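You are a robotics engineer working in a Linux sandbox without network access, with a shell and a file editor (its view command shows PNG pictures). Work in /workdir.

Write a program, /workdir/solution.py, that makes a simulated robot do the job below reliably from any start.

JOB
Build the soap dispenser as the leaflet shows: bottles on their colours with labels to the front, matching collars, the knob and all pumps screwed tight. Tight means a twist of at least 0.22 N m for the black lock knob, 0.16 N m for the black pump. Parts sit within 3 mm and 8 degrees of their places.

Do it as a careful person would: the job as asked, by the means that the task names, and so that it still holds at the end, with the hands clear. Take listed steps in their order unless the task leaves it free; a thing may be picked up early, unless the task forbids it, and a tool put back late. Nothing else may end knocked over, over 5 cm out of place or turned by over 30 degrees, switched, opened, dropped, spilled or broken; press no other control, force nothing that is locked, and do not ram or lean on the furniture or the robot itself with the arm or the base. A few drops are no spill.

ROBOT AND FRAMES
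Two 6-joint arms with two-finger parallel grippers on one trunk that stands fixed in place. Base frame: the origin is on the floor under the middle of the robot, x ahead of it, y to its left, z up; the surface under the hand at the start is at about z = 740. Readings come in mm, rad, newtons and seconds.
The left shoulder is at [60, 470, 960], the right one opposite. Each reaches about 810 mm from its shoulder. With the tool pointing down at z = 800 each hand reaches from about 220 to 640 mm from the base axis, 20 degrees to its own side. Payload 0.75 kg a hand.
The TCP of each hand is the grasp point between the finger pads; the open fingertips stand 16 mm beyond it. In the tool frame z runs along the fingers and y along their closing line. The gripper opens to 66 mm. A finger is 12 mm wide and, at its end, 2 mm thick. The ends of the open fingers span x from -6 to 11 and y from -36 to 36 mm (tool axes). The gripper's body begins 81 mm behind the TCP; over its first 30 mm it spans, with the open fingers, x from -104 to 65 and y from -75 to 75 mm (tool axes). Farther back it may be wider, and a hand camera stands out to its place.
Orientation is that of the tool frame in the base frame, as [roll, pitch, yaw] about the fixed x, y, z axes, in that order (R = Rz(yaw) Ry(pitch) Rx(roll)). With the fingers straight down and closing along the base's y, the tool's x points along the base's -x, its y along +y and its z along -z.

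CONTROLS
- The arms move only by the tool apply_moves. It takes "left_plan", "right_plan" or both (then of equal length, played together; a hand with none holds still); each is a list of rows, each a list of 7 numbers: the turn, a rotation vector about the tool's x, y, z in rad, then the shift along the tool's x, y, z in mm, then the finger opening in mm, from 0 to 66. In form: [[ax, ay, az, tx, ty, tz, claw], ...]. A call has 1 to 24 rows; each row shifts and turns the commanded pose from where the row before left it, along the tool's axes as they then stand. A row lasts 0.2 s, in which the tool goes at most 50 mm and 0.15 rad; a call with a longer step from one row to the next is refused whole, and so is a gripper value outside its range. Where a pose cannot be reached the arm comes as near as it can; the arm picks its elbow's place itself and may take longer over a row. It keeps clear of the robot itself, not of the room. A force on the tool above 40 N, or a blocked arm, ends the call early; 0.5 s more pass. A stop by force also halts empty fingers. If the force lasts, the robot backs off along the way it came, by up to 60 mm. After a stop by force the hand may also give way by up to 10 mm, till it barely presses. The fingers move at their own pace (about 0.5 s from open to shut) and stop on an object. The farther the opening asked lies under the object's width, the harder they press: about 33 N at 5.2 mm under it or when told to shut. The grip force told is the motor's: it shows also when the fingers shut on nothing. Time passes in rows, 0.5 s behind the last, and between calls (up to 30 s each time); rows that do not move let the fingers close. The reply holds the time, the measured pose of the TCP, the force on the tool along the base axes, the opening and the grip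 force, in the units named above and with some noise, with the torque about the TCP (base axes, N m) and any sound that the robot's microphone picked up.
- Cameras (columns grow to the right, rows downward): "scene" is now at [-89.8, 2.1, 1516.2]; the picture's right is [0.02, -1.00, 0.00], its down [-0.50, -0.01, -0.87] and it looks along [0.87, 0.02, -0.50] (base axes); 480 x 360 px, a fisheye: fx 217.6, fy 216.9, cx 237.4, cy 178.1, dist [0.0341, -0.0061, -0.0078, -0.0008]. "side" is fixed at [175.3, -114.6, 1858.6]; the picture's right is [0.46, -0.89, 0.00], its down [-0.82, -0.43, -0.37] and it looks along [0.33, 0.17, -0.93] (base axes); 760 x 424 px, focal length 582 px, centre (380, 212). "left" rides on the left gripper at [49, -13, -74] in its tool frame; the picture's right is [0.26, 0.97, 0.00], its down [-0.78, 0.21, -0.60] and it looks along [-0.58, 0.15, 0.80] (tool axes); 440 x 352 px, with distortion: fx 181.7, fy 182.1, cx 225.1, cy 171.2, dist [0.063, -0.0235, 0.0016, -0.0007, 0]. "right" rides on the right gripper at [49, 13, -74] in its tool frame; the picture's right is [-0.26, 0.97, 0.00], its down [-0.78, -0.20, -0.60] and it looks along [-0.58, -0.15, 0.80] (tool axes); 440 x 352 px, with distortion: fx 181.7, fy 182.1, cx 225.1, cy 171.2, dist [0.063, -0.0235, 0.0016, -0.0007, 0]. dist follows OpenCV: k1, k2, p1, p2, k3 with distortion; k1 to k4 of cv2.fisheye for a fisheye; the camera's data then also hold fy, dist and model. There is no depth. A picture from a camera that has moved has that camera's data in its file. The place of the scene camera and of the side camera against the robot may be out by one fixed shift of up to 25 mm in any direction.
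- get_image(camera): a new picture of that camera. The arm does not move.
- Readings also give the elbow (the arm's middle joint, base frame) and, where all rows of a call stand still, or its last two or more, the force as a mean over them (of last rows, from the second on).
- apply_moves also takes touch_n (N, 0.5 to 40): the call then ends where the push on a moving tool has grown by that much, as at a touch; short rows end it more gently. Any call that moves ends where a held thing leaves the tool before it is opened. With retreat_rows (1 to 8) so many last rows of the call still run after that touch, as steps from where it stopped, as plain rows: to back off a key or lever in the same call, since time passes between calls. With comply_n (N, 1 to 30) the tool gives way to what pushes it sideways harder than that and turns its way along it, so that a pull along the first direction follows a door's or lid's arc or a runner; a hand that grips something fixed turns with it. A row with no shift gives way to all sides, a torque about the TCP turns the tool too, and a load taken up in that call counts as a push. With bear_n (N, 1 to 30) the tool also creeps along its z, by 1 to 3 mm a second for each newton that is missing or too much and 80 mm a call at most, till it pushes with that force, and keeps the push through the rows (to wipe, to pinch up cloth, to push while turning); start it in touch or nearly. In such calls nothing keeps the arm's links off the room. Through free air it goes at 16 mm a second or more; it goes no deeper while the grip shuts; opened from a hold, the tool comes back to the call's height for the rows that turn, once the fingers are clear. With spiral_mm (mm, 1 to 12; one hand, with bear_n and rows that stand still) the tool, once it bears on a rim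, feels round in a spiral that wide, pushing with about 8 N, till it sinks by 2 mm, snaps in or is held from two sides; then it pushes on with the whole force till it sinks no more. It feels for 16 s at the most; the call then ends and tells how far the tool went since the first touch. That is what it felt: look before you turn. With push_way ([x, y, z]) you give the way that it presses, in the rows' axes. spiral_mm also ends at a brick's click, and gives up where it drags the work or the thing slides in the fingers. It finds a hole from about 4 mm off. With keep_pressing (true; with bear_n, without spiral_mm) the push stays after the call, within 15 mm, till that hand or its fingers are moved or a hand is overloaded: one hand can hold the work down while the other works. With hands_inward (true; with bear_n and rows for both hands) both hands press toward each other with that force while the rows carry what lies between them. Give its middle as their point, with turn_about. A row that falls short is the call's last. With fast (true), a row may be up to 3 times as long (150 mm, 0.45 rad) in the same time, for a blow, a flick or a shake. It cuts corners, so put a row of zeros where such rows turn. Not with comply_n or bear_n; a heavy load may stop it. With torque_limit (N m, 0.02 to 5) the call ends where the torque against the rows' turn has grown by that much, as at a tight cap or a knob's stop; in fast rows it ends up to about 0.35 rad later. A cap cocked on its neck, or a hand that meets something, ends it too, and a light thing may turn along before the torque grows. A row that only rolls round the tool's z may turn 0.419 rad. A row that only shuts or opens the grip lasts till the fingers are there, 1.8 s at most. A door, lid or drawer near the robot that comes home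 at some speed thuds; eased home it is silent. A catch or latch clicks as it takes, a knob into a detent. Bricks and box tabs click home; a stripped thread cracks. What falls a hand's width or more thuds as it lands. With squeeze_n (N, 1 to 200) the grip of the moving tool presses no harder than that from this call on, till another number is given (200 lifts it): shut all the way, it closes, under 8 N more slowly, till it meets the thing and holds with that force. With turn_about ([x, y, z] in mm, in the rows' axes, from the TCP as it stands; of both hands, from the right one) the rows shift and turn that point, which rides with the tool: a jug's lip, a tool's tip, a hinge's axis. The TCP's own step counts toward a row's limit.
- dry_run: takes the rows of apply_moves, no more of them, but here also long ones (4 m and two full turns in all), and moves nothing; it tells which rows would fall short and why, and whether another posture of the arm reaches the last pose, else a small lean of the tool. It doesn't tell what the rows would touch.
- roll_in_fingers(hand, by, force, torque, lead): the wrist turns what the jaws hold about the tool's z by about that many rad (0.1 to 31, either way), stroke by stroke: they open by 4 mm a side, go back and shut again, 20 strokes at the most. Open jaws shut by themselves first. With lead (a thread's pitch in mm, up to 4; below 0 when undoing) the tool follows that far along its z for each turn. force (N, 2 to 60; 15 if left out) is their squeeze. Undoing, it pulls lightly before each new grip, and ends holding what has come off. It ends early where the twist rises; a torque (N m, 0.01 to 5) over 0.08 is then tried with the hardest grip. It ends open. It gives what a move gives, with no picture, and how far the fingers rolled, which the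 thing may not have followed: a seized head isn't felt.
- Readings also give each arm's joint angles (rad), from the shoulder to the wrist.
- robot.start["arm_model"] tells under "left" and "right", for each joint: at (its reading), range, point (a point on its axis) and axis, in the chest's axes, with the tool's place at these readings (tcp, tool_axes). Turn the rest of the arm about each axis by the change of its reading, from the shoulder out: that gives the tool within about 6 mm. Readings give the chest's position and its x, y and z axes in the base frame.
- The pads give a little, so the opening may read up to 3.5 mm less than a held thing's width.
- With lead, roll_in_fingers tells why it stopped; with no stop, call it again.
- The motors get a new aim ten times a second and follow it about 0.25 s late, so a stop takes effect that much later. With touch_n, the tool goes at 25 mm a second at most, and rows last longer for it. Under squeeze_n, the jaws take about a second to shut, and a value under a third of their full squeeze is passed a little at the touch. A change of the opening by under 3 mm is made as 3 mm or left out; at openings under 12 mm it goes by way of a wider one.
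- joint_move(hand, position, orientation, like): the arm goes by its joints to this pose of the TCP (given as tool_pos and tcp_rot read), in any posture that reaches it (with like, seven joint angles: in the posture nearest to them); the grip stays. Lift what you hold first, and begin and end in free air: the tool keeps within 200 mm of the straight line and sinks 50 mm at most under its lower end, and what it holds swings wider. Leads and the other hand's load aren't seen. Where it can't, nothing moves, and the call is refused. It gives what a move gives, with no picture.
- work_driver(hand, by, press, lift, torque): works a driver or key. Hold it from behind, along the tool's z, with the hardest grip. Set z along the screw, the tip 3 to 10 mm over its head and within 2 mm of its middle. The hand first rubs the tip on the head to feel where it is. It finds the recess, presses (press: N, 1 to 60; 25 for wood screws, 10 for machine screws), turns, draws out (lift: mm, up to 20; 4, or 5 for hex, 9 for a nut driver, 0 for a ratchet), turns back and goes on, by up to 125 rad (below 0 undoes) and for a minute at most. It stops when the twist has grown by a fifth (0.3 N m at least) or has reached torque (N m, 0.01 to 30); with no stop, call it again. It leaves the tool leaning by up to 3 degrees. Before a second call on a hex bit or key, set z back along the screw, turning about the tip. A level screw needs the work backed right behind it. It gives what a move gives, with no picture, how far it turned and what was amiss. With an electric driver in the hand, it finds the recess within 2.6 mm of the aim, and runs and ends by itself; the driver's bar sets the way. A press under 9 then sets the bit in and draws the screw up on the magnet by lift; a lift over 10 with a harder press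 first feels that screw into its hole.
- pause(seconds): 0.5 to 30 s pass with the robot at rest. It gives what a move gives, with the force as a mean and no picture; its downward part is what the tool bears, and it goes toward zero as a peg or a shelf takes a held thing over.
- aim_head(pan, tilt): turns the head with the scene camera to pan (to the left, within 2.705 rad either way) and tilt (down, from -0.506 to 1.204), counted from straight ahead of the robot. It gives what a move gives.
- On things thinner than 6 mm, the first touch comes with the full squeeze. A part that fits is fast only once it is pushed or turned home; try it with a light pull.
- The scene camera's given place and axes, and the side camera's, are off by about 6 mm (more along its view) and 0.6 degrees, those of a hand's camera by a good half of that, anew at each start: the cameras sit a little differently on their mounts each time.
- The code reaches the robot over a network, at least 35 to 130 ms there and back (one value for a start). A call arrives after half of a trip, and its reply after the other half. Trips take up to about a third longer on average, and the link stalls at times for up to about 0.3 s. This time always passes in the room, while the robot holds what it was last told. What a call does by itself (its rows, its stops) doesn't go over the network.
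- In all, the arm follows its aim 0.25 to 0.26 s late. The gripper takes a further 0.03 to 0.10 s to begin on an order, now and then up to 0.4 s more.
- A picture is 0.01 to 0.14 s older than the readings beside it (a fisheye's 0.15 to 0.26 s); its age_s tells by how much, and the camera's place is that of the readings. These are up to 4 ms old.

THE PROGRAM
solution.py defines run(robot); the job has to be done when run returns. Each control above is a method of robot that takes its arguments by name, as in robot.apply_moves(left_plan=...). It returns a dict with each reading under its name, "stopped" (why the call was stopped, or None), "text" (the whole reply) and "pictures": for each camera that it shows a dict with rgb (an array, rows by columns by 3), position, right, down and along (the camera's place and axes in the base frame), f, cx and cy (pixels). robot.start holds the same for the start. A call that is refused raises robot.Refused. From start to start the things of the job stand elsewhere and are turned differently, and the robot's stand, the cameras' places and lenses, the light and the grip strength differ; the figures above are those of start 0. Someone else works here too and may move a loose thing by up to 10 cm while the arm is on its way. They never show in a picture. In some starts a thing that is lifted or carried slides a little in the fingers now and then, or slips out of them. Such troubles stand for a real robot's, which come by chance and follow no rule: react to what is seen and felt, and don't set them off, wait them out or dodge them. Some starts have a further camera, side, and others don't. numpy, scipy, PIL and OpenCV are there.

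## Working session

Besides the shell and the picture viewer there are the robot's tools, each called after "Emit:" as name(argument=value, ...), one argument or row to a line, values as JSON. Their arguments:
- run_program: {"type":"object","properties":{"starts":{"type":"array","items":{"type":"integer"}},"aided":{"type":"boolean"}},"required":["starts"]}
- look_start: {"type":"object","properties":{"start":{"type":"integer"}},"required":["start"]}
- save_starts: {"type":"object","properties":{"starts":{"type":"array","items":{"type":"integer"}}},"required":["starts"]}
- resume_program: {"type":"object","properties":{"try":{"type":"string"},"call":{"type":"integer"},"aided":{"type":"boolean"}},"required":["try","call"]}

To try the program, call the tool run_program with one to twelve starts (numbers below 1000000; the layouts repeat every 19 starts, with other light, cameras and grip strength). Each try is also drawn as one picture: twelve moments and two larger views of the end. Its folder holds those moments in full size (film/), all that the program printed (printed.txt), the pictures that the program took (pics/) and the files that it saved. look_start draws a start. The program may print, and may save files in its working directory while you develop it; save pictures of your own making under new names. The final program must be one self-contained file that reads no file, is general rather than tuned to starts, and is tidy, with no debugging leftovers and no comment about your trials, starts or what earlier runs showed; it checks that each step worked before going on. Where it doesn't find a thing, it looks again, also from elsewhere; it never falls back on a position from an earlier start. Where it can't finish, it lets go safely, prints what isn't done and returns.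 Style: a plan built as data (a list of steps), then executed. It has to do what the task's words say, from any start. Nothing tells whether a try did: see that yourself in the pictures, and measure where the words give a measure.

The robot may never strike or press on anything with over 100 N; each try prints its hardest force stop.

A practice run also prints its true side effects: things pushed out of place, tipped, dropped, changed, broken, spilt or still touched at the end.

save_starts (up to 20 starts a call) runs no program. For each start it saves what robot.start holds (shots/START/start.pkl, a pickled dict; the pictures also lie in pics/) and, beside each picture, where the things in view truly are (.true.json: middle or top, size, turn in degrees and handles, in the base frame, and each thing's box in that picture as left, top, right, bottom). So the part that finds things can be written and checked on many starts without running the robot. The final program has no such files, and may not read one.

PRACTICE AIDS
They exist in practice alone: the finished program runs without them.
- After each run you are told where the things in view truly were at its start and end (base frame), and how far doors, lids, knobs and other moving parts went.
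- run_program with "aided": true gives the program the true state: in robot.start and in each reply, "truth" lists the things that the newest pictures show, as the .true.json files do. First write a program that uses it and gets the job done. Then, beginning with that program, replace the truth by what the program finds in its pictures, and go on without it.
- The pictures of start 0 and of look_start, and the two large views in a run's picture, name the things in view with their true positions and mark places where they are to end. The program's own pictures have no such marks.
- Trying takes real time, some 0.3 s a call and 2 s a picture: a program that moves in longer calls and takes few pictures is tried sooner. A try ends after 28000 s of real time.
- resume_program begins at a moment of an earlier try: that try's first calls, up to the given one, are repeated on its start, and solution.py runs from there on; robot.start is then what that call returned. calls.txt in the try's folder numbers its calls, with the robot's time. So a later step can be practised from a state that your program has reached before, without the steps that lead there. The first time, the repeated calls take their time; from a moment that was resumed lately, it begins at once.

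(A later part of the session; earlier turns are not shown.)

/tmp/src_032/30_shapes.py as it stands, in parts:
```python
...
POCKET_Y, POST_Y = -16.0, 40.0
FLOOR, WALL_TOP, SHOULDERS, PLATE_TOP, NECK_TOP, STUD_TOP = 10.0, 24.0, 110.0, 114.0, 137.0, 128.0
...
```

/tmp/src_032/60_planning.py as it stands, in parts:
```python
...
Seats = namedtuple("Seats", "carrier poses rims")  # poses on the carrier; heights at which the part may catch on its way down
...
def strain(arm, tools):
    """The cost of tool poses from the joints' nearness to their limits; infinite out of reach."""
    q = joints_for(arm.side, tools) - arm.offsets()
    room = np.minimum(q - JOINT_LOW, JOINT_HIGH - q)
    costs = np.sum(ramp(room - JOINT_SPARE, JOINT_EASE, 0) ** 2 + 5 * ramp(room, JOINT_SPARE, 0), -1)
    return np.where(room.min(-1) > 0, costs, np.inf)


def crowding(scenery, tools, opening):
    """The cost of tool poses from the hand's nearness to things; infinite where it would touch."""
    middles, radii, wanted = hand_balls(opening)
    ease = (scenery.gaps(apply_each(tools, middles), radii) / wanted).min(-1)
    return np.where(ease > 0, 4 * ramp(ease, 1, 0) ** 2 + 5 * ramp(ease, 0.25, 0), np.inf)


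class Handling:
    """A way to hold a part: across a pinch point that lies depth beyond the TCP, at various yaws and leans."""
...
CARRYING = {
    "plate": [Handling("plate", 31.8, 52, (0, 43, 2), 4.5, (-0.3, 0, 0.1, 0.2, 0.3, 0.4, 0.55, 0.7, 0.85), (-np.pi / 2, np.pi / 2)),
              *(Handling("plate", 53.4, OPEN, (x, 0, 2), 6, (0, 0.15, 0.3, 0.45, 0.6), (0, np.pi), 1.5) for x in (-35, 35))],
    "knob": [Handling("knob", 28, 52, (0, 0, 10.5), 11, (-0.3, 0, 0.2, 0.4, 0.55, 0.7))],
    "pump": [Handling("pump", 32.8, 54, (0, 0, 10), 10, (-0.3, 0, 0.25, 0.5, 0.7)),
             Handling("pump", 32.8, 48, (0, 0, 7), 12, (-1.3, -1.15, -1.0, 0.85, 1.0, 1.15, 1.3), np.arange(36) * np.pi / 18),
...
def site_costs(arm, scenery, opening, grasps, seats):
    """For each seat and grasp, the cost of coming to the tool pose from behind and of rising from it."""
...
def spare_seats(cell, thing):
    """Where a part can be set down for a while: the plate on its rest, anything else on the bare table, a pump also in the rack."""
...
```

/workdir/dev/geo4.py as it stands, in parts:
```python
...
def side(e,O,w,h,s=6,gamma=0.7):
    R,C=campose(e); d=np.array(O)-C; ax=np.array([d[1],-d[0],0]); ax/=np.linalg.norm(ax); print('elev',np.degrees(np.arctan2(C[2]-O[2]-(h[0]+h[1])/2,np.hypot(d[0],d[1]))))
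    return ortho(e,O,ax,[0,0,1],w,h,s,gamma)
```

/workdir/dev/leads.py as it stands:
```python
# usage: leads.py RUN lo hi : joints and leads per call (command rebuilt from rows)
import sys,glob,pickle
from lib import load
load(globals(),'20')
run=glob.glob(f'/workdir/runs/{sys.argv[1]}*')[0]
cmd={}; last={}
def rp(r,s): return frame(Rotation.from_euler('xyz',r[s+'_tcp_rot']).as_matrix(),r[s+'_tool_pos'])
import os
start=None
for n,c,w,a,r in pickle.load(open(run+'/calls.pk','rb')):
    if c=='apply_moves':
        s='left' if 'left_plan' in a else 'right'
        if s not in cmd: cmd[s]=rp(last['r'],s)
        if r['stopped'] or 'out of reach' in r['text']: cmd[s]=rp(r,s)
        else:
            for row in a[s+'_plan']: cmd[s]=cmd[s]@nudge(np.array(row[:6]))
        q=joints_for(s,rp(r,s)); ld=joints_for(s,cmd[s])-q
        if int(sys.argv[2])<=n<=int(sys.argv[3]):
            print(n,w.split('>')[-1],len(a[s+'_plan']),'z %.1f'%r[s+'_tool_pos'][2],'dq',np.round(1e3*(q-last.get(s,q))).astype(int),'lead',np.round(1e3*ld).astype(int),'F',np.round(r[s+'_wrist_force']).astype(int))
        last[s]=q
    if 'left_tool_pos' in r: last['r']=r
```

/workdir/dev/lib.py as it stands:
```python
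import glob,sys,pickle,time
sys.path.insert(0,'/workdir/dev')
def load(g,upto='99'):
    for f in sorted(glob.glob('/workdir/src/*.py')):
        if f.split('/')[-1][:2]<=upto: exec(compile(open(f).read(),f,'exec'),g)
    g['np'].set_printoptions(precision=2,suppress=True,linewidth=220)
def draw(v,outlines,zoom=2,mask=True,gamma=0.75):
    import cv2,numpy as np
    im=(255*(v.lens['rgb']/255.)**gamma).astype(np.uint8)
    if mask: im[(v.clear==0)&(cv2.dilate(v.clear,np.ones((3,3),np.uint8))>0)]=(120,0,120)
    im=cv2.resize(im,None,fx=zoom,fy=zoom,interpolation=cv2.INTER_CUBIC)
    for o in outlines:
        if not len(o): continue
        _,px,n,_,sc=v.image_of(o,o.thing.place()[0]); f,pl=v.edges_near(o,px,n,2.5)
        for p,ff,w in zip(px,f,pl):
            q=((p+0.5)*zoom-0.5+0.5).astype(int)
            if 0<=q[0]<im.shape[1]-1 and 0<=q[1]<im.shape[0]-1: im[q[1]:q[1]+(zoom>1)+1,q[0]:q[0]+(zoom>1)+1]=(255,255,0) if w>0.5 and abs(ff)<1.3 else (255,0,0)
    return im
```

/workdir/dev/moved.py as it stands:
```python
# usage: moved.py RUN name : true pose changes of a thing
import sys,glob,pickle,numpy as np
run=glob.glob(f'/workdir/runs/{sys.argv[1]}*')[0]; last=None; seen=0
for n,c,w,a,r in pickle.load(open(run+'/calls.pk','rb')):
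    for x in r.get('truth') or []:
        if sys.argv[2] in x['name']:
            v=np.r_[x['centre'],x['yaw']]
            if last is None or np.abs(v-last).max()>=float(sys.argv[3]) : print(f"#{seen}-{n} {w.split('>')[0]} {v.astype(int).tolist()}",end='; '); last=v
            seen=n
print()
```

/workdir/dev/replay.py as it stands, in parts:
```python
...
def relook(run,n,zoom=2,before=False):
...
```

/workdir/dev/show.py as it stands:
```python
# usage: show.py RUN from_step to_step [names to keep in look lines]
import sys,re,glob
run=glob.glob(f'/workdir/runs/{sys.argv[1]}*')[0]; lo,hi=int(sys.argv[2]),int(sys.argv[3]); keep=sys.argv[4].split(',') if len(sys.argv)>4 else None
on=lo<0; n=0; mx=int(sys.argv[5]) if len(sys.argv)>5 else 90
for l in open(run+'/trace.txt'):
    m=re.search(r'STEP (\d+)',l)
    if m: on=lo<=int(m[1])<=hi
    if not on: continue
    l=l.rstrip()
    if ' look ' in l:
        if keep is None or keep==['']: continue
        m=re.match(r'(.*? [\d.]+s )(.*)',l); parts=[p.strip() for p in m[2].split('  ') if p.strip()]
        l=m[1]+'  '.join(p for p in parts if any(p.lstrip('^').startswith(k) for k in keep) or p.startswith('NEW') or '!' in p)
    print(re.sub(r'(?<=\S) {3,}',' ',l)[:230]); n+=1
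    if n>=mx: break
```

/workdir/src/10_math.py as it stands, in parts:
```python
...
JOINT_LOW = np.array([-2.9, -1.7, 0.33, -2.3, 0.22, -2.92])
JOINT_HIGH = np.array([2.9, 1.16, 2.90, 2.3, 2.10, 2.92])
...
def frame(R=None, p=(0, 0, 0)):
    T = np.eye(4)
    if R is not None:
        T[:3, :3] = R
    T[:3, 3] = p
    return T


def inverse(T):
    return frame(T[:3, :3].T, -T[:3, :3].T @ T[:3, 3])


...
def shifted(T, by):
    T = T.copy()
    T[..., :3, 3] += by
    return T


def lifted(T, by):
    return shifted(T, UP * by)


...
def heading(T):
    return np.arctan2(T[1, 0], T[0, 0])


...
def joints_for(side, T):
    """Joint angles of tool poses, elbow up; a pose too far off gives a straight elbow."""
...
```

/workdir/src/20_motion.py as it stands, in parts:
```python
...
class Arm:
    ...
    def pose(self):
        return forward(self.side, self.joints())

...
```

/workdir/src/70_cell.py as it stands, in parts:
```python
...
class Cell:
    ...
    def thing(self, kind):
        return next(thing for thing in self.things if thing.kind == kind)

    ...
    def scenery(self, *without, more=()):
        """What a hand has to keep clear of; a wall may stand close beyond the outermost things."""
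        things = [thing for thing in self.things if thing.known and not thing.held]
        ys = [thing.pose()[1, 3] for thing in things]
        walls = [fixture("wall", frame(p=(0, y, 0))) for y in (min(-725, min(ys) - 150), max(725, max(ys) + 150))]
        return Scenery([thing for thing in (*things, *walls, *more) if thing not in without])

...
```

View /workdir/runs/034_start99/film/07_243s.png

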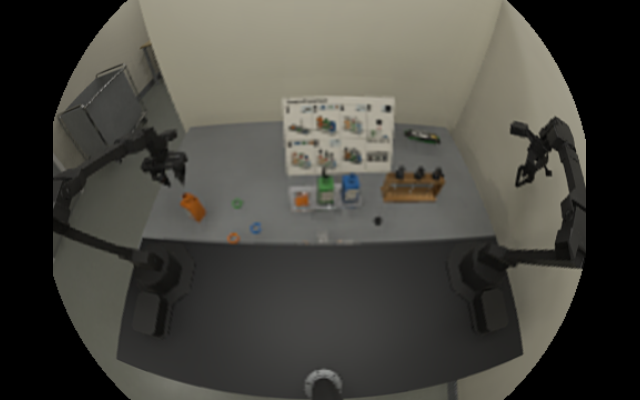

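```bash
cd /workdir/dev; cat > /tmp/p4.py <<'E'
import sys; sys.path.insert(0,'/workdir/dev')
from replay import *
np.set_printoptions(precision=2,suppress=True,linewidth=170)
cell,k=relook('034_start99',142)
th=cell.thing('plate'); st=cell.thing('stand'); arm=cell.arms['right']
print('plate',th.pose()[:3,3],np.degrees(heading(th.pose())),'stand',st.pose()[:3,3],np.degrees(heading(st.pose())),'rest',cell.thing('rest').pose()[:3,3])
for t in cell.things: print(t.kind,t.pose()[:3,3].round(),np.degrees(heading(t.pose())).round())
g=inverse(th.pose())@arm.pose(); print(g)
seat=st.pose()@frame(p=(0,POCKET_Y,SHOULDERS)); tool=seat@g
print('q',joints_for('right',tool),JOINT_LOW,JOINT_HIGH,strain(arm,tool),crowding(cell.scenery(th),tool,52),strain(arm,lifted(tool,33)))
for a in cell.arms.values():
  for h in CARRYING['plate']:
    c=site_costs(a,cell.scenery(th),h.opening,h.grasps,Seats(st,frame(p=(0,POCKET_Y,SHOULDERS))[None],(27,18)))[0]
    print(a.side,c)
print([ (len(s.poses)) for s in spare_seats(cell,th)])
E
python3 /tmp/p4.py | cut -c1-200
```

```text
034_start99 142 0.2s ^plat 0.82/108 (4,-1,-1|-0)
plate [221.64 -10.57 798.96] -87.39082770809031 stand [409.88 -16.39 739.38] -85.14653768166251 rest [195.87  -8.38 739.89]
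room [0. 0. 0.] 0.0
rest [196.  -8. 740.] -88.0
leaflet [630. -77. 740.] -87.0
rack [ 424. -349.  740.] 90.0
orange bottle [387.  67. 749.] -85.0
green bottle [394. -18. 749.] -85.0
blue bottle [ 401. -102.  749.] -85.0
stand [410. -16. 739.] -85.0
plate [222. -11. 799.] -87.0
orange collar [238. 297. 740.] 2.0
green collar [383. 308. 740.] 1.0
blue collar [279. 221. 740.] -0.0
pump [ 424. -348.  848.] -56.0
pump [ 423. -420.  849.] -76.0
pump [ 423. -276.  848.] -101.0
knob [ 304. -201.  740.] 3.0
[[-0.    1.    0.01 -0.16]
 [ 1.    0.   -0.02 42.14]
 [-0.02  0.01 -1.    4.6 ]
 [ 0.    0.    0.    1.  ]]
q [ 0.88  1.1   0.43  0.01  1.63 -2.35] [-2.9  -1.7   0.33 -2.3   0.22 -2.92] [2.9  1.16 2.9  2.3  2.1  2.92] 5.058581286996625 0.0 inf
left [1.74  inf  inf  inf  inf  inf  inf  inf  inf 1.97  inf 0.8   inf 0.19  inf  inf]
left [0.34 1.   0.   4.78 0.    inf 0.    inf 0.18  inf]
left [ inf  inf  inf  inf 1.02  inf 1.71  inf 7.4   inf]
right [0.01  inf 6.94  inf  inf 1.78  inf 0.35  inf 0.02  inf 0.    inf 0.02  inf  inf]
right [5.04 6.91  inf 0.49  inf 0.52  inf 1.71  inf 7.37]
right [0.05 0.   0.55 0.   3.33 0.    inf 0.    inf 0.03]
[]
```

```bash
cd /workdir/dev; grep -n -A3 '"rest"\|"plate"' ../src/30_shapes.py | cut -c1-200; cat > /tmp/p4.py <<'E'
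import sys; sys.path.insert(0,'/workdir/dev')
from replay import *
np.set_printoptions(precision=1,suppress=True,linewidth=170)
cell,k=relook('034_start99',137)
th=cell.thing('plate'); st=cell.thing('stand'); print(th.pose()[:3,3])
for a in cell.arms.values():
  for i,h in enumerate(CARRYING['plate']):
    c=site_costs(a,cell.scenery(th),h.opening,h.grasps,Seats(st,frame(p=(0,POCKET_Y,SHOULDERS))[None],(27,18)))[0]
    p=site_costs(a,cell.scenery(th),h.opening,h.grasps,Seats(None,np.array([shifted(th.pose(),(d,0,0)) for d in (0,8,14,20,26,32)]),(0,)))
    for g,cc,pp in zip(h.grasps,c,p.T):
        t=th.pose()@g
        if np.isfinite(pp).any(): print(a.side[0],i,'z',t[:3,2].round(2),'x',t[:3,0].round(1),'seat %.1f'%cc,'pick',pp)
E
python3 /tmp/p4.py | cut -c1-200 | tail -n +2
```

```text
117:    "plate": Shape(faced("metal", (-119.6, 119.6), (-26.7, 26.7), (0, 4), holes=[(x, 0, 13.2) for x in POCKET_X.values()])
118-                   + faced("metal", (-15.9, 15.9), (26.7, 69.8), (0, 4), holes=[(0, POST_Y - POCKET_Y, 5)])),
119:    "rest": Shape([*(Solid("wood", about(x, 8), (-35, 35), (0, REST_TOP - 0.5), traced=False) for x in (-52, 52)),
120-                   Solid("wood", (-44, 44), (-12, 12), (0, 8), traced=False)]),
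121-    "knob": Shape([rod("black", 14, (0, 18.2), bevel=2.2)]),
122-    "pump": Shape([rod("black", 16.4, (-0.2, 18.8), bevel=2.2), rod("black", 11.5, (32.7, 44), bevel=1.2),
[195.9  -8.4 753.9]
l 0 z [-0.  0. -1.] x [ 1.  0. -0.] seat inf pick [2.2 2.2 2.2 2.2 2.2 2.2]
l 0 z [-0.  0. -1.] x [-1. -0.  0.] seat inf pick [6.  5.7 inf inf inf inf]
l 0 z [-0.1 -0.  -1. ] x [ 1.   0.  -0.1] seat inf pick [0.5 0.5 0.6 0.6 0.5 0.4]
l 0 z [ 0.1  0.  -1. ] x [-1.  -0.  -0.1] seat inf pick [inf inf 6.1 2.1 4.6 9.5]
l 0 z [-0.2 -0.  -1. ] x [ 1.   0.  -0.2] seat inf pick [0.  0.1 0.1 0.1 0.4 1.3]
l 0 z [ 0.2  0.  -1. ] x [-1.  -0.  -0.2] seat inf pick [inf inf inf inf 5.1 1.8]
l 0 z [-0.3 -0.  -1. ] x [ 1.   0.  -0.3] seat inf pick [0.1 0.1 0.3 0.9 2.4 inf]
l 0 z [ 0.3  0.  -1. ] x [-1.  -0.  -0.3] seat 2.0 pick [inf inf inf inf inf 8.9]
l 0 z [-0.4 -0.  -0.9] x [ 0.9  0.  -0.4] seat inf pick [0.3 0.8 1.8 5.4 inf inf]
l 0 z [-0.5 -0.  -0.8] x [ 0.9  0.  -0.5] seat inf pick [3.6 inf inf inf inf inf]
r 0 z [-0.  0. -1.] x [ 1.  0. -0.] seat 6.9 pick [2.2 2.2 2.2 2.2 2.2 2.2]
r 0 z [-0.  0. -1.] x [-1. -0.  0.] seat inf pick [6.  5.7 inf inf inf inf]
r 0 z [-0.1 -0.  -1. ] x [ 1.   0.  -0.1] seat inf pick [0.5 0.5 0.5 0.5 0.5 0.3]
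r 0 z [ 0.1  0.  -1. ] x [-1.  -0.  -0.1] seat 1.8 pick [inf inf 6.1 2.1 4.6 9.5]
r 0 z [-0.2 -0.  -1. ] x [ 1.   0.  -0.2] seat inf pick [0.  0.  0.  0.1 0.3 1.3]
r 0 z [ 0.2  0.  -1. ] x [-1.  -0.  -0.2] seat 0.4 pick [inf inf inf inf 5.1 1.8]
r 0 z [-0.3 -0.  -1. ] x [ 1.   0.  -0.3] seat inf pick [0.1 0.1 0.2 0.8 2.4 inf]
r 0 z [ 0.3  0.  -1. ] x [-1.  -0.  -0.3] seat 0.0 pick [inf inf inf inf inf 8.9]
r 0 z [-0.4 -0.  -0.9] x [ 0.9  0.  -0.4] seat inf pick [0.3 0.8 1.8 5.3 inf inf]
r 0 z [-0.5 -0.  -0.8] x [ 0.9  0.  -0.5] seat inf pick [3.6 inf inf inf inf inf]
```

```bash
cd /workdir/dev; sed -n 1,40p ../src/10_math.py | grep -n "JOINT\|HAND\|PLATFORM\|ARM"; sed -n 85,116p ../src/30_shapes.py | cut -c1-190; cat > /tmp/p4.py <<'E'
import sys; sys.path.insert(0,'/workdir/dev')
from replay import *
np.set_printoptions(precision=1,suppress=True,linewidth=170)
cell,k=relook('034_start99',137)
th=cell.thing('plate'); st=cell.thing('stand'); print(th.pose()[:3,3])
a=cell.arms['right']
for y in (43,38):
 for depth in (4.5,8,11):
    h=Handling("plate", 31.8, 52, (0, y, 2), depth, (-0.15,-0.1,-0.05,0,0.05), (-np.pi / 2, np.pi / 2))
    seat=Seats(st,np.array([frame(p=(0,POCKET_Y+d,SHOULDERS)) for d in (-5,0,5)]),(27,18))
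    c=site_costs(a,cell.scenery(th),h.opening,h.grasps,seat)
    p=site_costs(a,cell.scenery(th),h.opening,h.grasps,Seats(None,np.array([shifted(th.pose(),(d,0,0)) for d in (-5,0,5,20)]),(0,)))
    for g,cc,pp in zip(h.grasps,c.T,p.T):
        t=th.pose()@g
        if np.isfinite(pp[:3]).any() and np.isfinite(cc).any(): print(y,depth,'z %.2f'%t[0,2],'x %.0f'%t[0,0],'seat',cc,'pick',pp,'q3 %.2f'%joints_for('right',lifted(st.pose()@seat.poses[1]@g,33))[2])
E
python3 /tmp/p4.py | cut -c1-200 | tail -n +2
```

```text
13:UPPER_ARM, FOREARM, HAND = np.array([60.0, 0.0, 300.0]), 300.0, 199.7
14:JOINT_LOW = np.array([-2.9, -1.7, 0.33, -2.3, 0.22, -2.92])
15:JOINT_HIGH = np.array([2.9, 1.16, 2.90, 2.3, 2.10, 2.92])
        sight = eye - self.edges[:, :3]
        chosen = (np.sum(self.edges[:, 6:9] * sight, 1) > 0) != (np.sum(self.edges[:, 9:12] * sight, 1) > 0)
        edges = self.edges[chosen]
        outward = unit(np.cross(edges[:, 3:6], sight[chosen]))
        outward *= np.sign(np.sum(outward * (edges[:, 6:9] + edges[:, 9:12]), 1))[:, None]
        return edges[:, :3] + edges[:, 12:] * outward, edges[:, 3:6], outward, self.owner[chosen]


def faced(tint, x, y, z, side_tint=None, **more):
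    """A solid of which only the top face is traced."""
    return [Solid(side_tint, x, y, (z[0], z[1] - 0.1), traced=False, **more), Solid(tint, x, y, (z[1] - 0.1, z[1]), **more)]


def stand_shape():
    solids = [Solid("metal", (-130, 130), (-55, 55), (0, FLOOR), traced=False),
              rod("metal", 7, (FLOOR, SHOULDERS), (0, POST_Y), traced=False),
              rod("metal", 4, (SHOULDERS, STUD_TOP), (0, POST_Y), traced=False)]
    for colour, x in POCKET_X.items():
        solids.append(Solid(colour, about(x, 23.2), about(POCKET_Y, 23.2), (FLOOR, FLOOR + 0.4)))
        for side in (-28.25, 28.25):
            solids += faced("metal", about(x + side, 1.5), about(POCKET_Y, 29.75), (FLOOR, WALL_TOP), "metal")
            solids += faced("metal", about(x, 29.75), about(POCKET_Y + side, 1.5), (FLOOR, WALL_TOP), "metal")
    return Shape(solids)


def bottle_shape(colour, *label):
    return Shape([Solid(colour, (-26, 26), (-26, 26), (0, 100), bevel=3.2),
                  rod(colour, 11.8, (100, 127), bevel=0.8), rod("shade", 9.75, (127, 127.1)), *label])


SHAPES = {
    "stand": stand_shape(),
[195.9  -8.4 753.9]
43 4.5 z 0.05 x 1 seat [2.  2.6 4.1] pick [6.1 6.1 6.1 6.1] q3 0.54
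43 4.5 z -0.00 x 1 seat [4.2 6.9 inf] pick [2.2 2.2 2.2 2.2] q3 0.35
43 4.5 z -0.00 x -1 seat [5.6 inf inf] pick [8.4 6.  2.8 inf] q3 0.20
43 4.5 z 0.05 x -1 seat [2.4 3.5 5.3] pick [inf inf 7.9 8.2] q3 0.49
43 8 z 0.10 x 1 seat [1.  1.4 2. ] pick [7.4 7.4 7.4 7.4] q3 0.64
43 8 z 0.05 x 1 seat [2.  2.8 4.4] pick [2.5 2.5 2.5 2.5] q3 0.52
43 8 z -0.00 x 1 seat [4.6 inf inf] pick [1.4 1.4 1.4 1.4] q3 0.31
43 8 z -0.00 x -1 seat [6.1 inf inf] pick [4.5 2.6 2.2 inf] q3 0.20
43 8 z 0.05 x -1 seat [2.3 3.7 5.7] pick [7.9 6.9 4.6 5. ] q3 0.48
43 11 z 0.15 x 1 seat [0.5 0.7 0.9] pick [9.7 9.7 9.7 9.7] q3 0.73
43 11 z 0.10 x 1 seat [1.  1.5 2. ] pick [4. 4. 4. 4.] q3 0.64
43 11 z 0.05 x 1 seat [2.1 3.  4.6] pick [1.7 1.7 1.7 1.7] q3 0.51
43 11 z -0.00 x 1 seat [4.9 inf inf] pick [0.8 0.8 0.8 0.8] q3 0.26
43 11 z -0.00 x -1 seat [6.7 inf inf] pick [2.2 1.9 1.7 inf] q3 0.20
43 11 z 0.05 x -1 seat [2.5 3.9 6.2] pick [4.4 3.7 2.4 2.6] q3 0.46
38 4.5 z 0.05 x 1 seat [4.3 2.  2.6] pick [6.1 6.1 6.1 6.1] q3 0.60
38 4.5 z -0.00 x 1 seat [5.5 4.2 6.9] pick [2.2 2.2 2.2 2.2] q3 0.46
38 4.5 z -0.05 x 1 seat [9.6 inf inf] pick [1.2 1.2 1.2 1.2] q3 0.20
38 8 z 0.10 x 1 seat [2.2 1.  1.4] pick [7.4 7.4 7.4 7.4] q3 0.69
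38 8 z 0.05 x 1 seat [3.3 2.  2.8] pick [2.5 2.5 2.5 2.5] q3 0.59
38 8 z -0.00 x 1 seat [4.8 4.6 inf] pick [1.4 1.4 1.4 1.4] q3 0.44
38 8 z -0.00 x -1 seat [8.9 6.1 inf] pick [ 5.2  4.5  2.6 10. ] q3 0.37
38 8 z 0.05 x -1 seat [6.4 2.3 3.7] pick [7.9 7.9 6.9 2.2] q3 0.55
38 11 z 0.15 x 1 seat [1.1 0.5 0.7] pick [9.8 9.7 9.7 9.7] q3 0.77
38 11 z 0.10 x 1 seat [1.6 1.  1.5] pick [4. 4. 4. 4.] q3 0.68
38 11 z 0.05 x 1 seat [2.5 2.1 3. ] pick [1.7 1.7 1.7 1.7] q3 0.58
38 11 z -0.00 x 1 seat [4.  4.9 inf] pick [0.8 0.8 0.8 0.8] q3 0.42
38 11 z -0.00 x -1 seat [6.2 6.7 inf] pick [2.4 2.2 1.9 7.1] q3 0.35
38 11 z 0.05 x -1 seat [3.5 2.5 3.9] pick [4.4 4.4 3.7 1.7] q3 0.54
```

```bash
cd /workdir; python3 dev/show.py 031_start93 10 10 '' 400 | grep " on \|TROUBLE\|strokes\|>>" | grep -v " -[0-9.]* made" | cut -c1-170 | head -14; python3 dev/show.py 031_start93 12 12 '' 400 | grep " on \|TROUBLE\|strokes\|>>" | grep -v " -[0-9.]* made" | cut -c1-170 | head -14; grep -h "TROUBLE\| strokes" runs/031_start76/trace.txt runs/031_start94/trace.txt runs/032_start93/trace.txt runs/032_start94/trace.txt| cut -d' ' -f4- | uniq -c | head -50
```

```text
#716 t912  strokes left lean 0.45 span 2.3
#726 t935 on [1] True 2.30 made 2.29 twist 0.15 lead -7 w 22.0
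#739 t950 on [1] True 1.06 made 1.06 twist 0.13 lead -4 w 21.8
#751 t969 on [1] True 2.30 made 2.28 twist 0.14 lead -9 w 21.2
#760 t981 on [1] True 0.90 made 0.89 twist 0.19 lead -13 w 21.8
#769 t998 on [1] True 2.30 made 2.29 twist 0.15 lead -8 w 21.8
#780 t1012 on [1] True 0.85 made 0.85 twist 0.11 lead -4 w 21.8
#789 t1029 on [1] True 2.30 made 2.30 twist 0.10 lead -9 w 22.0
#798 t1042 on [1] True 0.70 made 0.69 twist 0.28 lead -15 w 21.8
#799 t1043 on [1] True 0.03 made 0.72 twist 0.30 lead -17 w 21.8
#800 t1044 on [1] True 0.03 made 0.73 twist 0.33 lead -32 w 21.8
#801 t1045 on [1] True 0.03 made 0.76 twist 0.32 lead -34 w 21.8
#802 t1046 on [1] True 0.03 made 0.79 twist 0.42 lead -38 w 21.8
#837 t1089  strokes right lean 0.75 span 2.0
#844 t1102 on [1] True 2.00 made 2.04 twist 0.17 lead -14 w 21.8
#855 t1114 on [1] True 0.86 made 0.87 twist 0.17 lead -13 w 22.0
#864 t1129 on [1] True 2.00 made 2.02 twist 0.20 lead -16 w 21.8
#874 t1142 on [1] True 1.08 made 1.10 twist 0.18 lead -23 w 21.8
#885 t1158 on [1] True 2.00 made 2.02 twist 0.15 lead -7 w 21.8
#894 t1171 on [1] True 1.36 made 1.38 twist 0.17 lead -10 w 22.0
#904 t1187 on [1] True 2.00 made 2.06 twist 0.14 lead -32 w 21.8
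#916 t1201 on [1] True 0.52 made 0.54 twist 0.14 lead -35 w 21.8
#917 t1203 on [1] True 0.53 made 1.07 twist 0.19 lead -20 w 21.8
#927 t1220 >> tighten>on stopped in row 11 (right hand): the torque grew by the amount asked; the commanded pose is now the measured one
#927 t1220 on [1] False 0.70 made 0.54 twist -0.28 lead 0 w 21.8
#928 t1221 on [1] True 0.03 made 0.55 twist 0.43 lead 27 w 21.8
#929 t1222 on [1] True 0.03 made 0.57 twist 0.40 lead 44 w 21.8
      1 TROUBLE the knob catches on its way down
      1 strokes left lean 0.3 span 2.5
      2 TROUBLE the pump is not as it was seen
      1 strokes left lean 0.15 span 2.8
      1 TROUBLE the pump slipped out of the fingers
      1 strokes left lean 0.6 span 2.5
      1 TROUBLE the fingers missed the pump
      1 strokes left lean 0.6 span 2.4
      1 TROUBLE the pump is not as it was seen
      9 TROUBLE no hand can get at the pump
      1 TROUBLE the knob is not as it was seen
      1 strokes right lean 0.6 span 2.2
      1 TROUBLE the fingers missed the knob
      1 strokes left lean 0.6 span 2.3
      1 TROUBLE the knob does not get tight
      1 strokes left lean 0.6 span 2.3
      1 TROUBLE the pump is not as it was seen
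      1 strokes left lean 0.75 span 2.1
      1 strokes right lean 0.9 span 1.7
      1 strokes right lean 0.6 span 2.4
      1 strokes right lean 0.55 span 0.7
      1 TROUBLE the fingers missed the pump
      1 TROUBLE the pump is not as it was seen
      1 TROUBLE the pump slipped out of the fingers
      1 TROUBLE the pump is not as it was seen
      1 TROUBLE the left arm was stopped on its way
      1 strokes left lean 0.21 span 5.6
      1 strokes right lean 0.45 span 1.2
      1 strokes right lean 0.07 span 5.2
      1 strokes right lean 0.28 span 2.4
      1 TROUBLE the pump slipped out of the fingers
      1 strokes left lean 0.36 span 1.6
      1 strokes right lean 0.36 span 1.6
     10 TROUBLE the pump was not found
```

```bash
cd /workdir; python3 dev/moved.py 034_start113 "dispenser stand" 3 | head -20; grep -n "TROUBLE\|STEP\| strokes" runs/034_start113/trace.txt | cut -c1-110
```

```text
#0-1 survey [519, -20, 804, 70]; #281-282 tighten [516, -20, 804, 71]; #331-332 tighten [512, -21, 804, 72]; #356-357 tighten [509, -21, 804, 73]; #364-365 tighten [499, -24, 804, 74]; #367-368 recover [496, -24, 804, 76]; #768-769 tighten [493, -25, 804, 76]; 
9:#23 t85 STEP -1
11:#23 t85 STEP 0 stand the orange bottle on its colour
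44:#75 t155 STEP 1 stand the green bottle on its colour
77:#127 t224 STEP 2 stand the blue bottle on its colour
110:#173 t283 STEP 3 lay the lock plate over the necks
145:#219 t339 STEP 4 set the lock knob on the post
180:#255 t392 STEP 5 screw the lock knob tight
181:#255 t392  strokes right lean 0.21 span 5.0
252:#365 t550  TROUBLE the fingers missed the knob
254:#368 t553  strokes right lean 0.21 span 5.6
269:#384 t571 STEP 6 put the orange collar on its bottle
302:#437 t648 STEP 7 put the green collar on its bottle
306:#442 t659  TROUBLE the green collar is not as it was seen
326:#472 t697 STEP 8 put the blue collar on its bottle
344:#495 t726  TROUBLE the blue collar does not go all the way down
371:#531 t775 STEP 9 set a pump into the blue bottle
404:#572 t825 STEP 10 screw the pump of the blue bottle tight
405:#572 t825  strokes left lean 0.28 span 2.4
459:#659 t936 STEP 11 set a pump into the green bottle
490:#695 t979 STEP 12 screw the pump of the green bottle tight
491:#695 t979  strokes right lean 0.28 span 2.4
546:#776 t1081 STEP 13 set a pump into the orange bottle
577:#812 t1123 STEP 14 screw the pump of the orange bottle tight
578:#812 t1123  strokes right lean 0.00 span 5.7
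```

```bash
cd /workdir; python3 dev/show.py 034_start113 5 5 knob,stan 76 | grep -v "grip \[1\] 46" | cut -c1-170; cd dev; python3 leads.py 034_start113 358 368
```

```text
#255 t392 STEP 5 screw the lock knob tight
#255 t392  strokes right lean 0.21 span 5.0
#257 t398 look r tighten 0.2s knob 0.64/45 (3,1,-0|-0)
#260 t401 settle [3] True off 0.5 8mrad z -3.2 q3 0.53
#261 t403 grip [1] 0 -> 26.2 F(-0,-1,3) grip 27.0
#262 t406 on [1] True 5.00 made 4.99 twist 0.02 lead 4 w 26.2 slant 0.13 F(-6,-7,-2) M(0.08,0.01,0.01)
#266 t414 on [1] True -4.99 made -4.99 twist 0.02 lead -6 w 46.2 slant -0.13 F(8,8,-0) M(-0.02,0.01,0.02)
#267 t414 look r tighten 0.2s knob 0.65/49 (3,2,-1|-0)
#269 t416 settle [2] True off 0.2 3mrad z 2.5 q3 0.53
#270 t417 grip [1] 0 -> 27.5 F(3,2,6) grip 26.8
#271 t420 on [1] True 5.00 made 4.99 twist 0.04 lead 6 w 26.6 slant 0.13 F(2,2,5) M(-0.14,0.04,0.04)
#275 t427 on [1] True -4.99 made -4.99 twist -0.02 lead -11 w 46.6 slant -0.12 F(3,3,-2) M(0.05,-0.11,-0.02)
#276 t427 look r tighten 0.2s knob 0.65/48 (3,2,-1|0)
#280 t430 settle [4] True off 0.6 3mrad z -3.4 q3 0.54
#281 t432 grip [1] 0 -> 28.0 F(5,5,0) grip 27.2
#282 t436 on [1] True 5.00 made 5.00 twist 0.02 lead 5 w 26.9 slant 0.12 F(7,6,2) M(-0.13,0.16,0.03)
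#286 t443 on [1] True -5.00 made -4.99 twist -0.01 lead -12 w 45.8 slant -0.11 F(5,4,-1) M(0.01,0.05,-0.01)
#287 t443 look r tighten 0.2s knob 0.66/48 (4,1,-1|0)
#291 t446 settle [4] True off 0.2 4mrad z -2.6 q3 0.59
#292 t447 grip [1] 0 -> 28.0 F(7,8,-0) grip 27.0
#293 t451 on [1] True 5.00 made 5.00 twist 0.04 lead 5 w 27.4 slant 0.12 F(-4,-4,-4) M(0.03,0.08,0.03)
#297 t457 on [1] True -5.00 made -4.99 twist 0.01 lead -10 w 46.2 slant -0.12 F(-7,-7,-2) M(0.05,-0.10,0.00)
#298 t457 look r tighten 0.2s knob 0.66/49 (3,1,-0|0)
#301 t460 settle [3] True off 0.5 4mrad z 1.7 q3 0.58
#302 t461 grip [1] 0 -> 27.2 F(-0,0,-0) grip 27.1
#303 t464 on [1] True 5.00 made 5.00 twist 0.08 lead 4 w 26.6 slant 0.13 F(-4,-3,1) M(-0.16,0.06,0.07)
#307 t470 on [1] True -5.00 made -4.99 twist 0.01 lead -13 w 45.6 slant -0.13 F(-4,-4,-2) M(0.06,-0.10,0.00)
#308 t470 look r tighten 0.2s knob 0.61/49 (3,1,-0|-0)
#310 t472 settle [2] True off 1.0 10mrad z 0.1 q3 0.59
#311 t473 grip [1] 0 -> 27.4 F(12,12,0) grip 26.9
#312 t477 on [1] True 5.00 made 4.99 twist 0.05 lead 5 w 26.6 slant 0.13 F(-2,-1,-1) M(-0.22,0.05,0.05)
#316 t483 on [1] True -4.99 made -4.98 twist 0.04 lead -15 w 45.5 slant -0.13 F(-2,-3,-3) M(0.09,-0.09,0.03)
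#317 t483 look r tighten 0.2s knob 0.65/49 (3,1,-0|0)
#318 t484 settle [1] True off 0.2 4mrad z 1.7 q3 0.60
#319 t485 grip [1] 0 -> 27.6 F(-1,-2,3) grip 27.1
#320 t489 on [1] True 5.00 made 4.99 twist 0.05 lead 1 w 26.6 slant 0.13 F(-2,-2,-4) M(-0.18,0.11,0.05)
#324 t496 on [1] True -4.99 made -4.99 twist 0.02 lead -17 w 45.6 slant -0.12 F(1,0,-0) M(0.02,0.05,0.02)
#325 t496 look r tighten 0.2s knob 0.67/50 (3,1,0|0)
#327 t498 settle [2] True off 1.0 1mrad z -2.5 q3 0.61
#328 t499 grip [1] 0 -> 27.8 F(2,4,4) grip 27.2
#329 t501 on [1] True 3.21 made 3.19 twist 0.04 lead 11 w 27.2 slant 0.13 F(1,2,2) M(-0.37,-0.20,0.04)
#330 t504 on [1] True 0.70 made 3.90 twist 0.01 lead 2 w 27.8 slant 0.21 F(10,11,10) M(-0.52,0.23,0.04)
#331 t507 on [1] True 0.70 made 4.60 twist 0.06 lead 4 w 27.5 slant 0.18 F(-6,-7,0) M(0.03,-0.10,0.04)
#332 t510 on [1] True 0.39 made 4.99 twist 0.05 lead -2 w 26.9 slant 0.12 F(1,1,-8) M(0.18,-0.01,0.05)
#336 t517 on [1] True -4.99 made -5.00 twist 0.01 lead -11 w 45.8 slant -0.11 F(-5,-4,-2) M(0.06,-0.11,0.00)
#337 t517 look r tighten 0.3s knob 0.77/50 (4,0,1|0)
#341 t521 settle [4] True off 1.0 8mrad z -1.1 q3 0.66
#342 t522 grip [1] 0 -> 27.7 F(12,13,2) grip 26.9
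#343 t525 on [1] True 0.70 made 0.69 twist 0.11 lead 4 w 28.1 slant -0.21 F(10,9,1) M(-0.42,0.28,0.10)
#344 t528 on [1] True 0.70 made 1.36 twist 0.28 lead 30 w 26.8 slant -0.18 F(-12,-14,8) M(-0.11,0.18,0.34)
#345 t529 on [1] True 0.03 made 1.40 twist 0.35 lead 26 w 26.8 slant -0.19 F(12,10,3) M(-0.31,0.35,0.28)
#346 t530 on [1] True 0.03 made 1.44 twist 0.10 lead 13 w 26.5 slant -0.18 F(-16,-21,6) M(-0.09,0.08,0.20)
#347 t531 on [1] True 0.03 made 1.46 twist 0.11 lead 27 w 26.3 slant -0.17 F(-17,-20,6) M(-0.20,0.05,0.22)
#348 t532 on [1] True 0.03 made 1.51 twist 0.02 lead 5 w 25.4 slant -0.17 F(-12,-16,10) M(-0.04,0.35,0.10)
#349 t533 on [1] True 0.03 made 1.53 twist 0.15 lead 14 w 25.1 slant -0.16 F(-4,-9,10) M(-0.17,0.21,0.18)
#350 t533 on [1] True 0.03 made 1.56 twist 0.07 lead 8 w 23.8 slant -0.16 F(-8,-12,6) M(-0.17,0.45,0.14)
#351 t534 on [1] True 0.03 made 1.59 twist 0.23 lead 12 w 23.2 slant -0.16 F(0,-5,12) M(-0.31,0.50,0.23)
#352 t535 on [1] True 0.03 made 1.61 twist 0.10 lead 20 w 22.9 slant -0.15 F(-16,-20,8) M(-0.20,0.22,0.24)
#353 t536 on [1] True 0.03 made 1.65 twist -0.02 lead 11 w 22.3 slant -0.14 F(-19,-24,4) M(-0.13,0.11,0.14)
#357 t540 on [1] True -1.65 made -1.61 twist -0.20 lead -54 w 46.9 slant -0.12 F(7,4,-1) M(-0.02,0.08,-0.37)
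#358 t540 look r tighten 0.4s knob 0.65/35 (4,1,1|0)
#364 t548 settle [6] False off 23.0 46mrad z 0.3 q3 0.69
#365 t550 grip [1] 0 -> 0.0 F(15,9,4) grip 18.9
#365 t550  TROUBLE the fingers missed the knob
#367 t552 grip [1] 24.0 -> 24.1 F(8,7,1) grip 0.0
#368 t553  strokes right lean 0.21 span 5.6
#370 t555 look r tighten 0.6s knob 0.70/44 (5,1,1|0)
359 settle 4 z 876.8 dq [  1 -11  22  -1 -18   3] lead [ 39 -40  27  11  -5 -32] F [19 14 -3]
360 settle 4 z 876.9 dq [  2 -12  24   3 -14   8] lead [ 52 -30   4  19  13 -41] F [13  6 -3]
361 settle 3 z 877.4 dq [ -3  19 -39   6  27 -18] lead [ 55  -6   4  19  -2 -23] F [ -4 -12   2]
362 settle 4 z 877.1 dq [  0 -11  23   0 -18   3] lead [ 54 -32  10  14  -1 -25] F [ 4 -4 -5]
363 settle 3 z 877.4 dq [ 0  1 -3  0  2  0] lead [ 54  -5   3  19   3 -26] F [ -3 -11   1]
364 settle 3 z 877.3 dq [ 0 -3  6  0 -5  0] lead [ 54 -10  -3  20  11 -26] F [10  2  3]
365 grip 1 z 880.8 dq [ 25  -3  -4   9  -7 -17] lead [29 -7  1 11 17 -9] F [15  9  4]
366 let_go 1 z 880.8 dq [ 0  1 -1  0  0  0] lead [ 14 -14   2  11   7 -10] F [ 3  0 -2]
367 grip 1 z 877.4 dq [ 5  2  7  6  2 -5] lead [  9 -15  -5   4   4  -5] F [8 7 1]
368 let_go 5 z 919.3 dq [  4 -68 -12   8 110  -2] lead [  1 -43  -3   1  -8  -8] F [ 2  1 -4]
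```

```bash
cd /workdir; python3 dev/show.py 034_start113 8 8 blco 30 | cut -c1-170; for r in 95 96 110 113; do grep -B3 "TROUBLE.*not as it was" runs/034_start$r/trace.txt | grep "look\|TROUBLE" | tail -2 | cut -c1-330; done; grep -h TROUBLE runs/034_start{95,96,110}/trace.txt
```

```text
#472 t697 STEP 8 put the blue collar on its bottle
#472 t697  plan blue collar left h0 cost 0.4 lean 0.40
#474 t702 look l take 0.2s blco 0.82/84 (2,2,1|-0)
#476 t704 look l take 0.2s blco 0.88/78 (2,2,1|-0)
#479 t707 settle [3] True off 0.3 16mrad z -0.0 q3 1.67
#480 t708 grip [1] 0 -> 38.3 F(-3,1,-0) grip 26.8
#482 t710 look l take 0.2s ^blco 0.79/62 (1,2,-0|-0)
#482 t710  plan blue collar left h0 cost 0.0 lean 0.41
#484 t715 look l put 0.3s ^blco 0.90/60 (4,3,-1|-0)
#485 t716 settle [1] True off 2.0 7mrad z 9.0 q3 0.94
#486 t716 look l put>aim 0.3s ^blco 0.90/57 (4,3,-2|0)
#488 t718 settle [2] True off 0.4 14mrad z 8.0 q3 0.94
#489 t719 dip True (0.7,0.5,0.4) asked 2.5 Fz 0.0
#490 t720 dip False (1.4,0.3,-2.4) asked -8.0 Fz 5.0
#491 t721 dip True (1.9,0.4,4.3) asked 2.6 Fz -2.4
#492 t723 dip False (-1.0,1.7,-5.7) asked -10.4 Fz 4.7
#492 t723 lower [4] True (-1.0,1.7,-5.7) F(-7,6,5) w 38.2
#495 t726 look l put 0.6s ^blco 0.81/35 (5,2,-2|-0 t19:16)
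#495 t726  TROUBLE the blue collar does not go all the way down
#497 t729 look l recover>recover 0.3s ^blco 0.91/71 (4,2,-2|0 t17:16)
#499 t730 look l recover>recover 0.2s ^blco 0.82/70 (4,2,-2|-0 t17:16)
#499 t730  plan blue collar left h0 cost 3.8 lean 0.13 via [460. 240.]
#501 t737 look l put 0.1s ^blco 0.81/69 (2,3,-0|0 t2:1)
#504 t740 look l put 0.1s ^blco 0.91/68 (1,2,-1|0)
#506 t743 grip [1] 60 -> 59.9 F(-2,1,0) grip 0.1
#508 t744 look l put>confirm 0.1s blco 0.80/85 (1,2,0|-0)
#508 t744 put [9] off (3.3,-1.6,-0.0) turn (0.0,-0.0,-0.0)
#508 t744  plan blue collar left h0 cost 0.6 lean 0.55
#511 t752 look l take 0.1s blco 0.90/78 (2,2,0|0)
#513 t754 look l take 0.1s blco 0.91/73 (2,3,0|0)
#201 t332   look r take 0.6s  rack 0.86/168 (4,4,0|1)  pump 0.91/35 (6,5,1|0 t91:90)  pump 0.92/20 (4,4,-0|-0 t90:90)  pump 0.81/95 (4,5,0|0)  knob! 0.01/49 (63,-5,-0|-0)
#201 t332  TROUBLE the knob is not as it was seen
#398 t619   look r take 0.3s  rack 0.94/102 (6,3,1|1)  orbo 0.67/52 (4,3,0|-0)  grbo 0.46/31 (4,4,1|-0)  blbo 0.43/15 (3,4,1|0)  stan 0.78/46 (5,3,0|0)  pump 0.74/88 (5,5,0|-3)  pump 0.39/48 (19,-6,1|142)
#398 t619  TROUBLE the pump is not as it was seen
#266 t441   look l take 0.5s  orco 0.97/41 (-6,4,0|0)  blco 0.96/13 (-3,5,1|-0)
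#266 t441  TROUBLE the orange collar is not as it was seen
#442 t659   look l take 0.6s  rack 0.79/22  orbo 0.92/30 (5,2,0|0)  grbo 0.73/36 (4,2,1|-1)  blbo 0.91/86 (4,2,1|0)  stan 0.82/33 (6,2,0|0)  plat 0.64/41 (4,2,-0|-1)  grco 0.97/48 (0,4,0|-0)  blco 0.98/39 (2,2,1|-0)  pump 1.00/17 (7,4,0|1)  knob 0.98/20 (4,1,1|0)
#442 t659  TROUBLE the green collar is not as it was seen
#201 t332  TROUBLE the knob is not as it was seen
#398 t619  TROUBLE the pump is not as it was seen
#266 t441  TROUBLE the orange collar is not as it was seen
```

```bash
cd /workdir; for r in runs/03[1-4]_start*; do [ -f $r/trace.txt ] || continue; echo "${r#runs/}" $(sed -n '/STEP 5 /,/STEP 6 /p' $r/trace.txt | grep -m1 " strokes" | cut -d' ' -f5-) $(sed -n '/STEP 5 /,/STEP 6 /p' $r/trace.txt | grep -m1 "settle" | sed 's/.* off/off/') $(sed -n '/STEP 5 /,/STEP 6 /p' $r/trace.txt | grep -m1 " on \[" | sed 's/.*made/made/') "|" $(grep " turned \[" $r/trace.txt | tail -1 | sed 's/np.float64//g; s/.*turned//'); done
```

```text
031_start76 left lean 0.3 span 2.5 off 1.0 6mrad z -0.1 q3 0.51 made 2.47 twist 0.13 lead -18 w 26.6 | [(12.99), (12.72), (38.09)]
031_start79 right lean 0.0 span 5.6 off 1.1 18mrad z -1.0 q3 0.75 made 5.59 twist 0.04 lead 11 w 25.9 | [(13.01), (13.53), (13.12), (38.44)]
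031_start80 |
031_start84 right lean 0.0 span 5.6 off 0.8 6mrad z 0.8 q3 1.16 made 5.59 twist 0.03 lead 11 w 26.9 | [(13.03), (12.71), (12.78), (38.69)]
031_start85 right lean 0.0 span 5.7 off 0.3 2mrad z -1.4 q3 1.11 made 5.64 twist -0.02 lead 11 w 26.8 | [(12.73), (13.73), (12.7), (38.18)]
031_start90 |
031_start93 right lean 0.6 span 1.0 off 1.1 5mrad z 0.1 q3 0.59 made 1.00 twist 0.12 lead -1 w 26.1 | [(12.88), (12.74), (13.35), (38.13)]
031_start94 right lean 0.6 span 2.2 off 0.9 1mrad z 0.1 q3 0.61 made 2.19 twist 0.15 lead 9 w 26.5 | [(13.2), (13.7), (13.27), (48.12)]
032_start76 |
032_start90 right lean 0.45 span 1.0 off 0.8 7mrad z -1.9 q3 0.79 made 0.91 twist 0.06 lead 40 w 28.4 slant 0.23 F(-0,1,5) M(-0.64,0.01,0.06) | [(12.72), (12.94), (12.72), (39.99)]
032_start93 right lean 0.55 span 0.7 off 0.8 3mrad z 1.9 q3 0.68 made 0.62 twist 0.09 lead 36 w 27.5 slant 0.24 F(-6,-6,-2) M(-0.38,-0.35,0.10) | [(13.1), (12.67), (13.21), (46.24)]
032_start94 right lean 0.28 span 2.4 off 0.5 5mrad z -1.5 q3 0.73 made 2.39 twist 0.04 lead 13 w 27.9 slant 0.25 F(-3,-4,-1) M(-0.16,-0.05,0.04) | [(13.38), (15.35), (37.61)]
034_start103 right lean 0.00 span 5.6 off 0.4 8mrad z -0.4 q3 1.12 made 5.60 twist 0.03 lead 10 w 26.2 slant 0.00 F(0,-0,-4) M(-0.12,0.14,0.03) | [(12.72), (13.16), (39.08)]
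034_start109 right lean 0.36 span 1.2 off 0.6 3mrad z 0.6 q3 0.54 made 1.19 twist 0.05 lead 11 w 27.4 slant 0.26 F(6,4,1) M(0.07,-0.09,0.01) |
034_start110 right lean 0.00 span 5.6 off 0.4 3mrad z 0.3 q3 1.02 made 5.59 twist 0.03 lead 12 w 27.0 slant 0.00 F(3,3,-0) M(-0.07,-0.05,0.03) | [(12.74), (13.1), (12.74), (38.24)]
034_start112 right lean 0.55 span 0.7 off 0.2 3mrad z -0.9 q3 0.67 made 0.61 twist 0.03 lead 48 w 28.1 slant 0.23 F(-5,-4,1) M(-0.64,-0.25,0.04) | [(17.54), (11.23), (38.33)]
034_start113 right lean 0.21 span 5.0 off 0.5 8mrad z -3.2 q3 0.53 made 4.99 twist 0.02 lead 4 w 26.2 slant 0.13 F(-6,-7,-2) M(0.08,0.01,0.01) | [(16.5), (12.83), (13.06), (42.05)]
034_start95 left lean 0.14 span 5.6 off 0.8 8mrad z -2.3 q3 0.68 made 5.60 twist -0.00 lead -6 w 26.5 slant 0.03 F(-3,3,-4) M(-0.03,-0.12,0.00) | [(13.93), (16.21), (12.8), (42.4)]
034_start96 right lean 0.00 span 5.7 off 0.8 7mrad z -2.3 q3 1.38 made 5.65 twist 0.07 lead 9 w 26.0 slant 0.00 F(2,-0,-3) M(0.04,-0.22,0.07) | [(12.73), (12.97), (12.74), (38.23)]
034_start99 |
```

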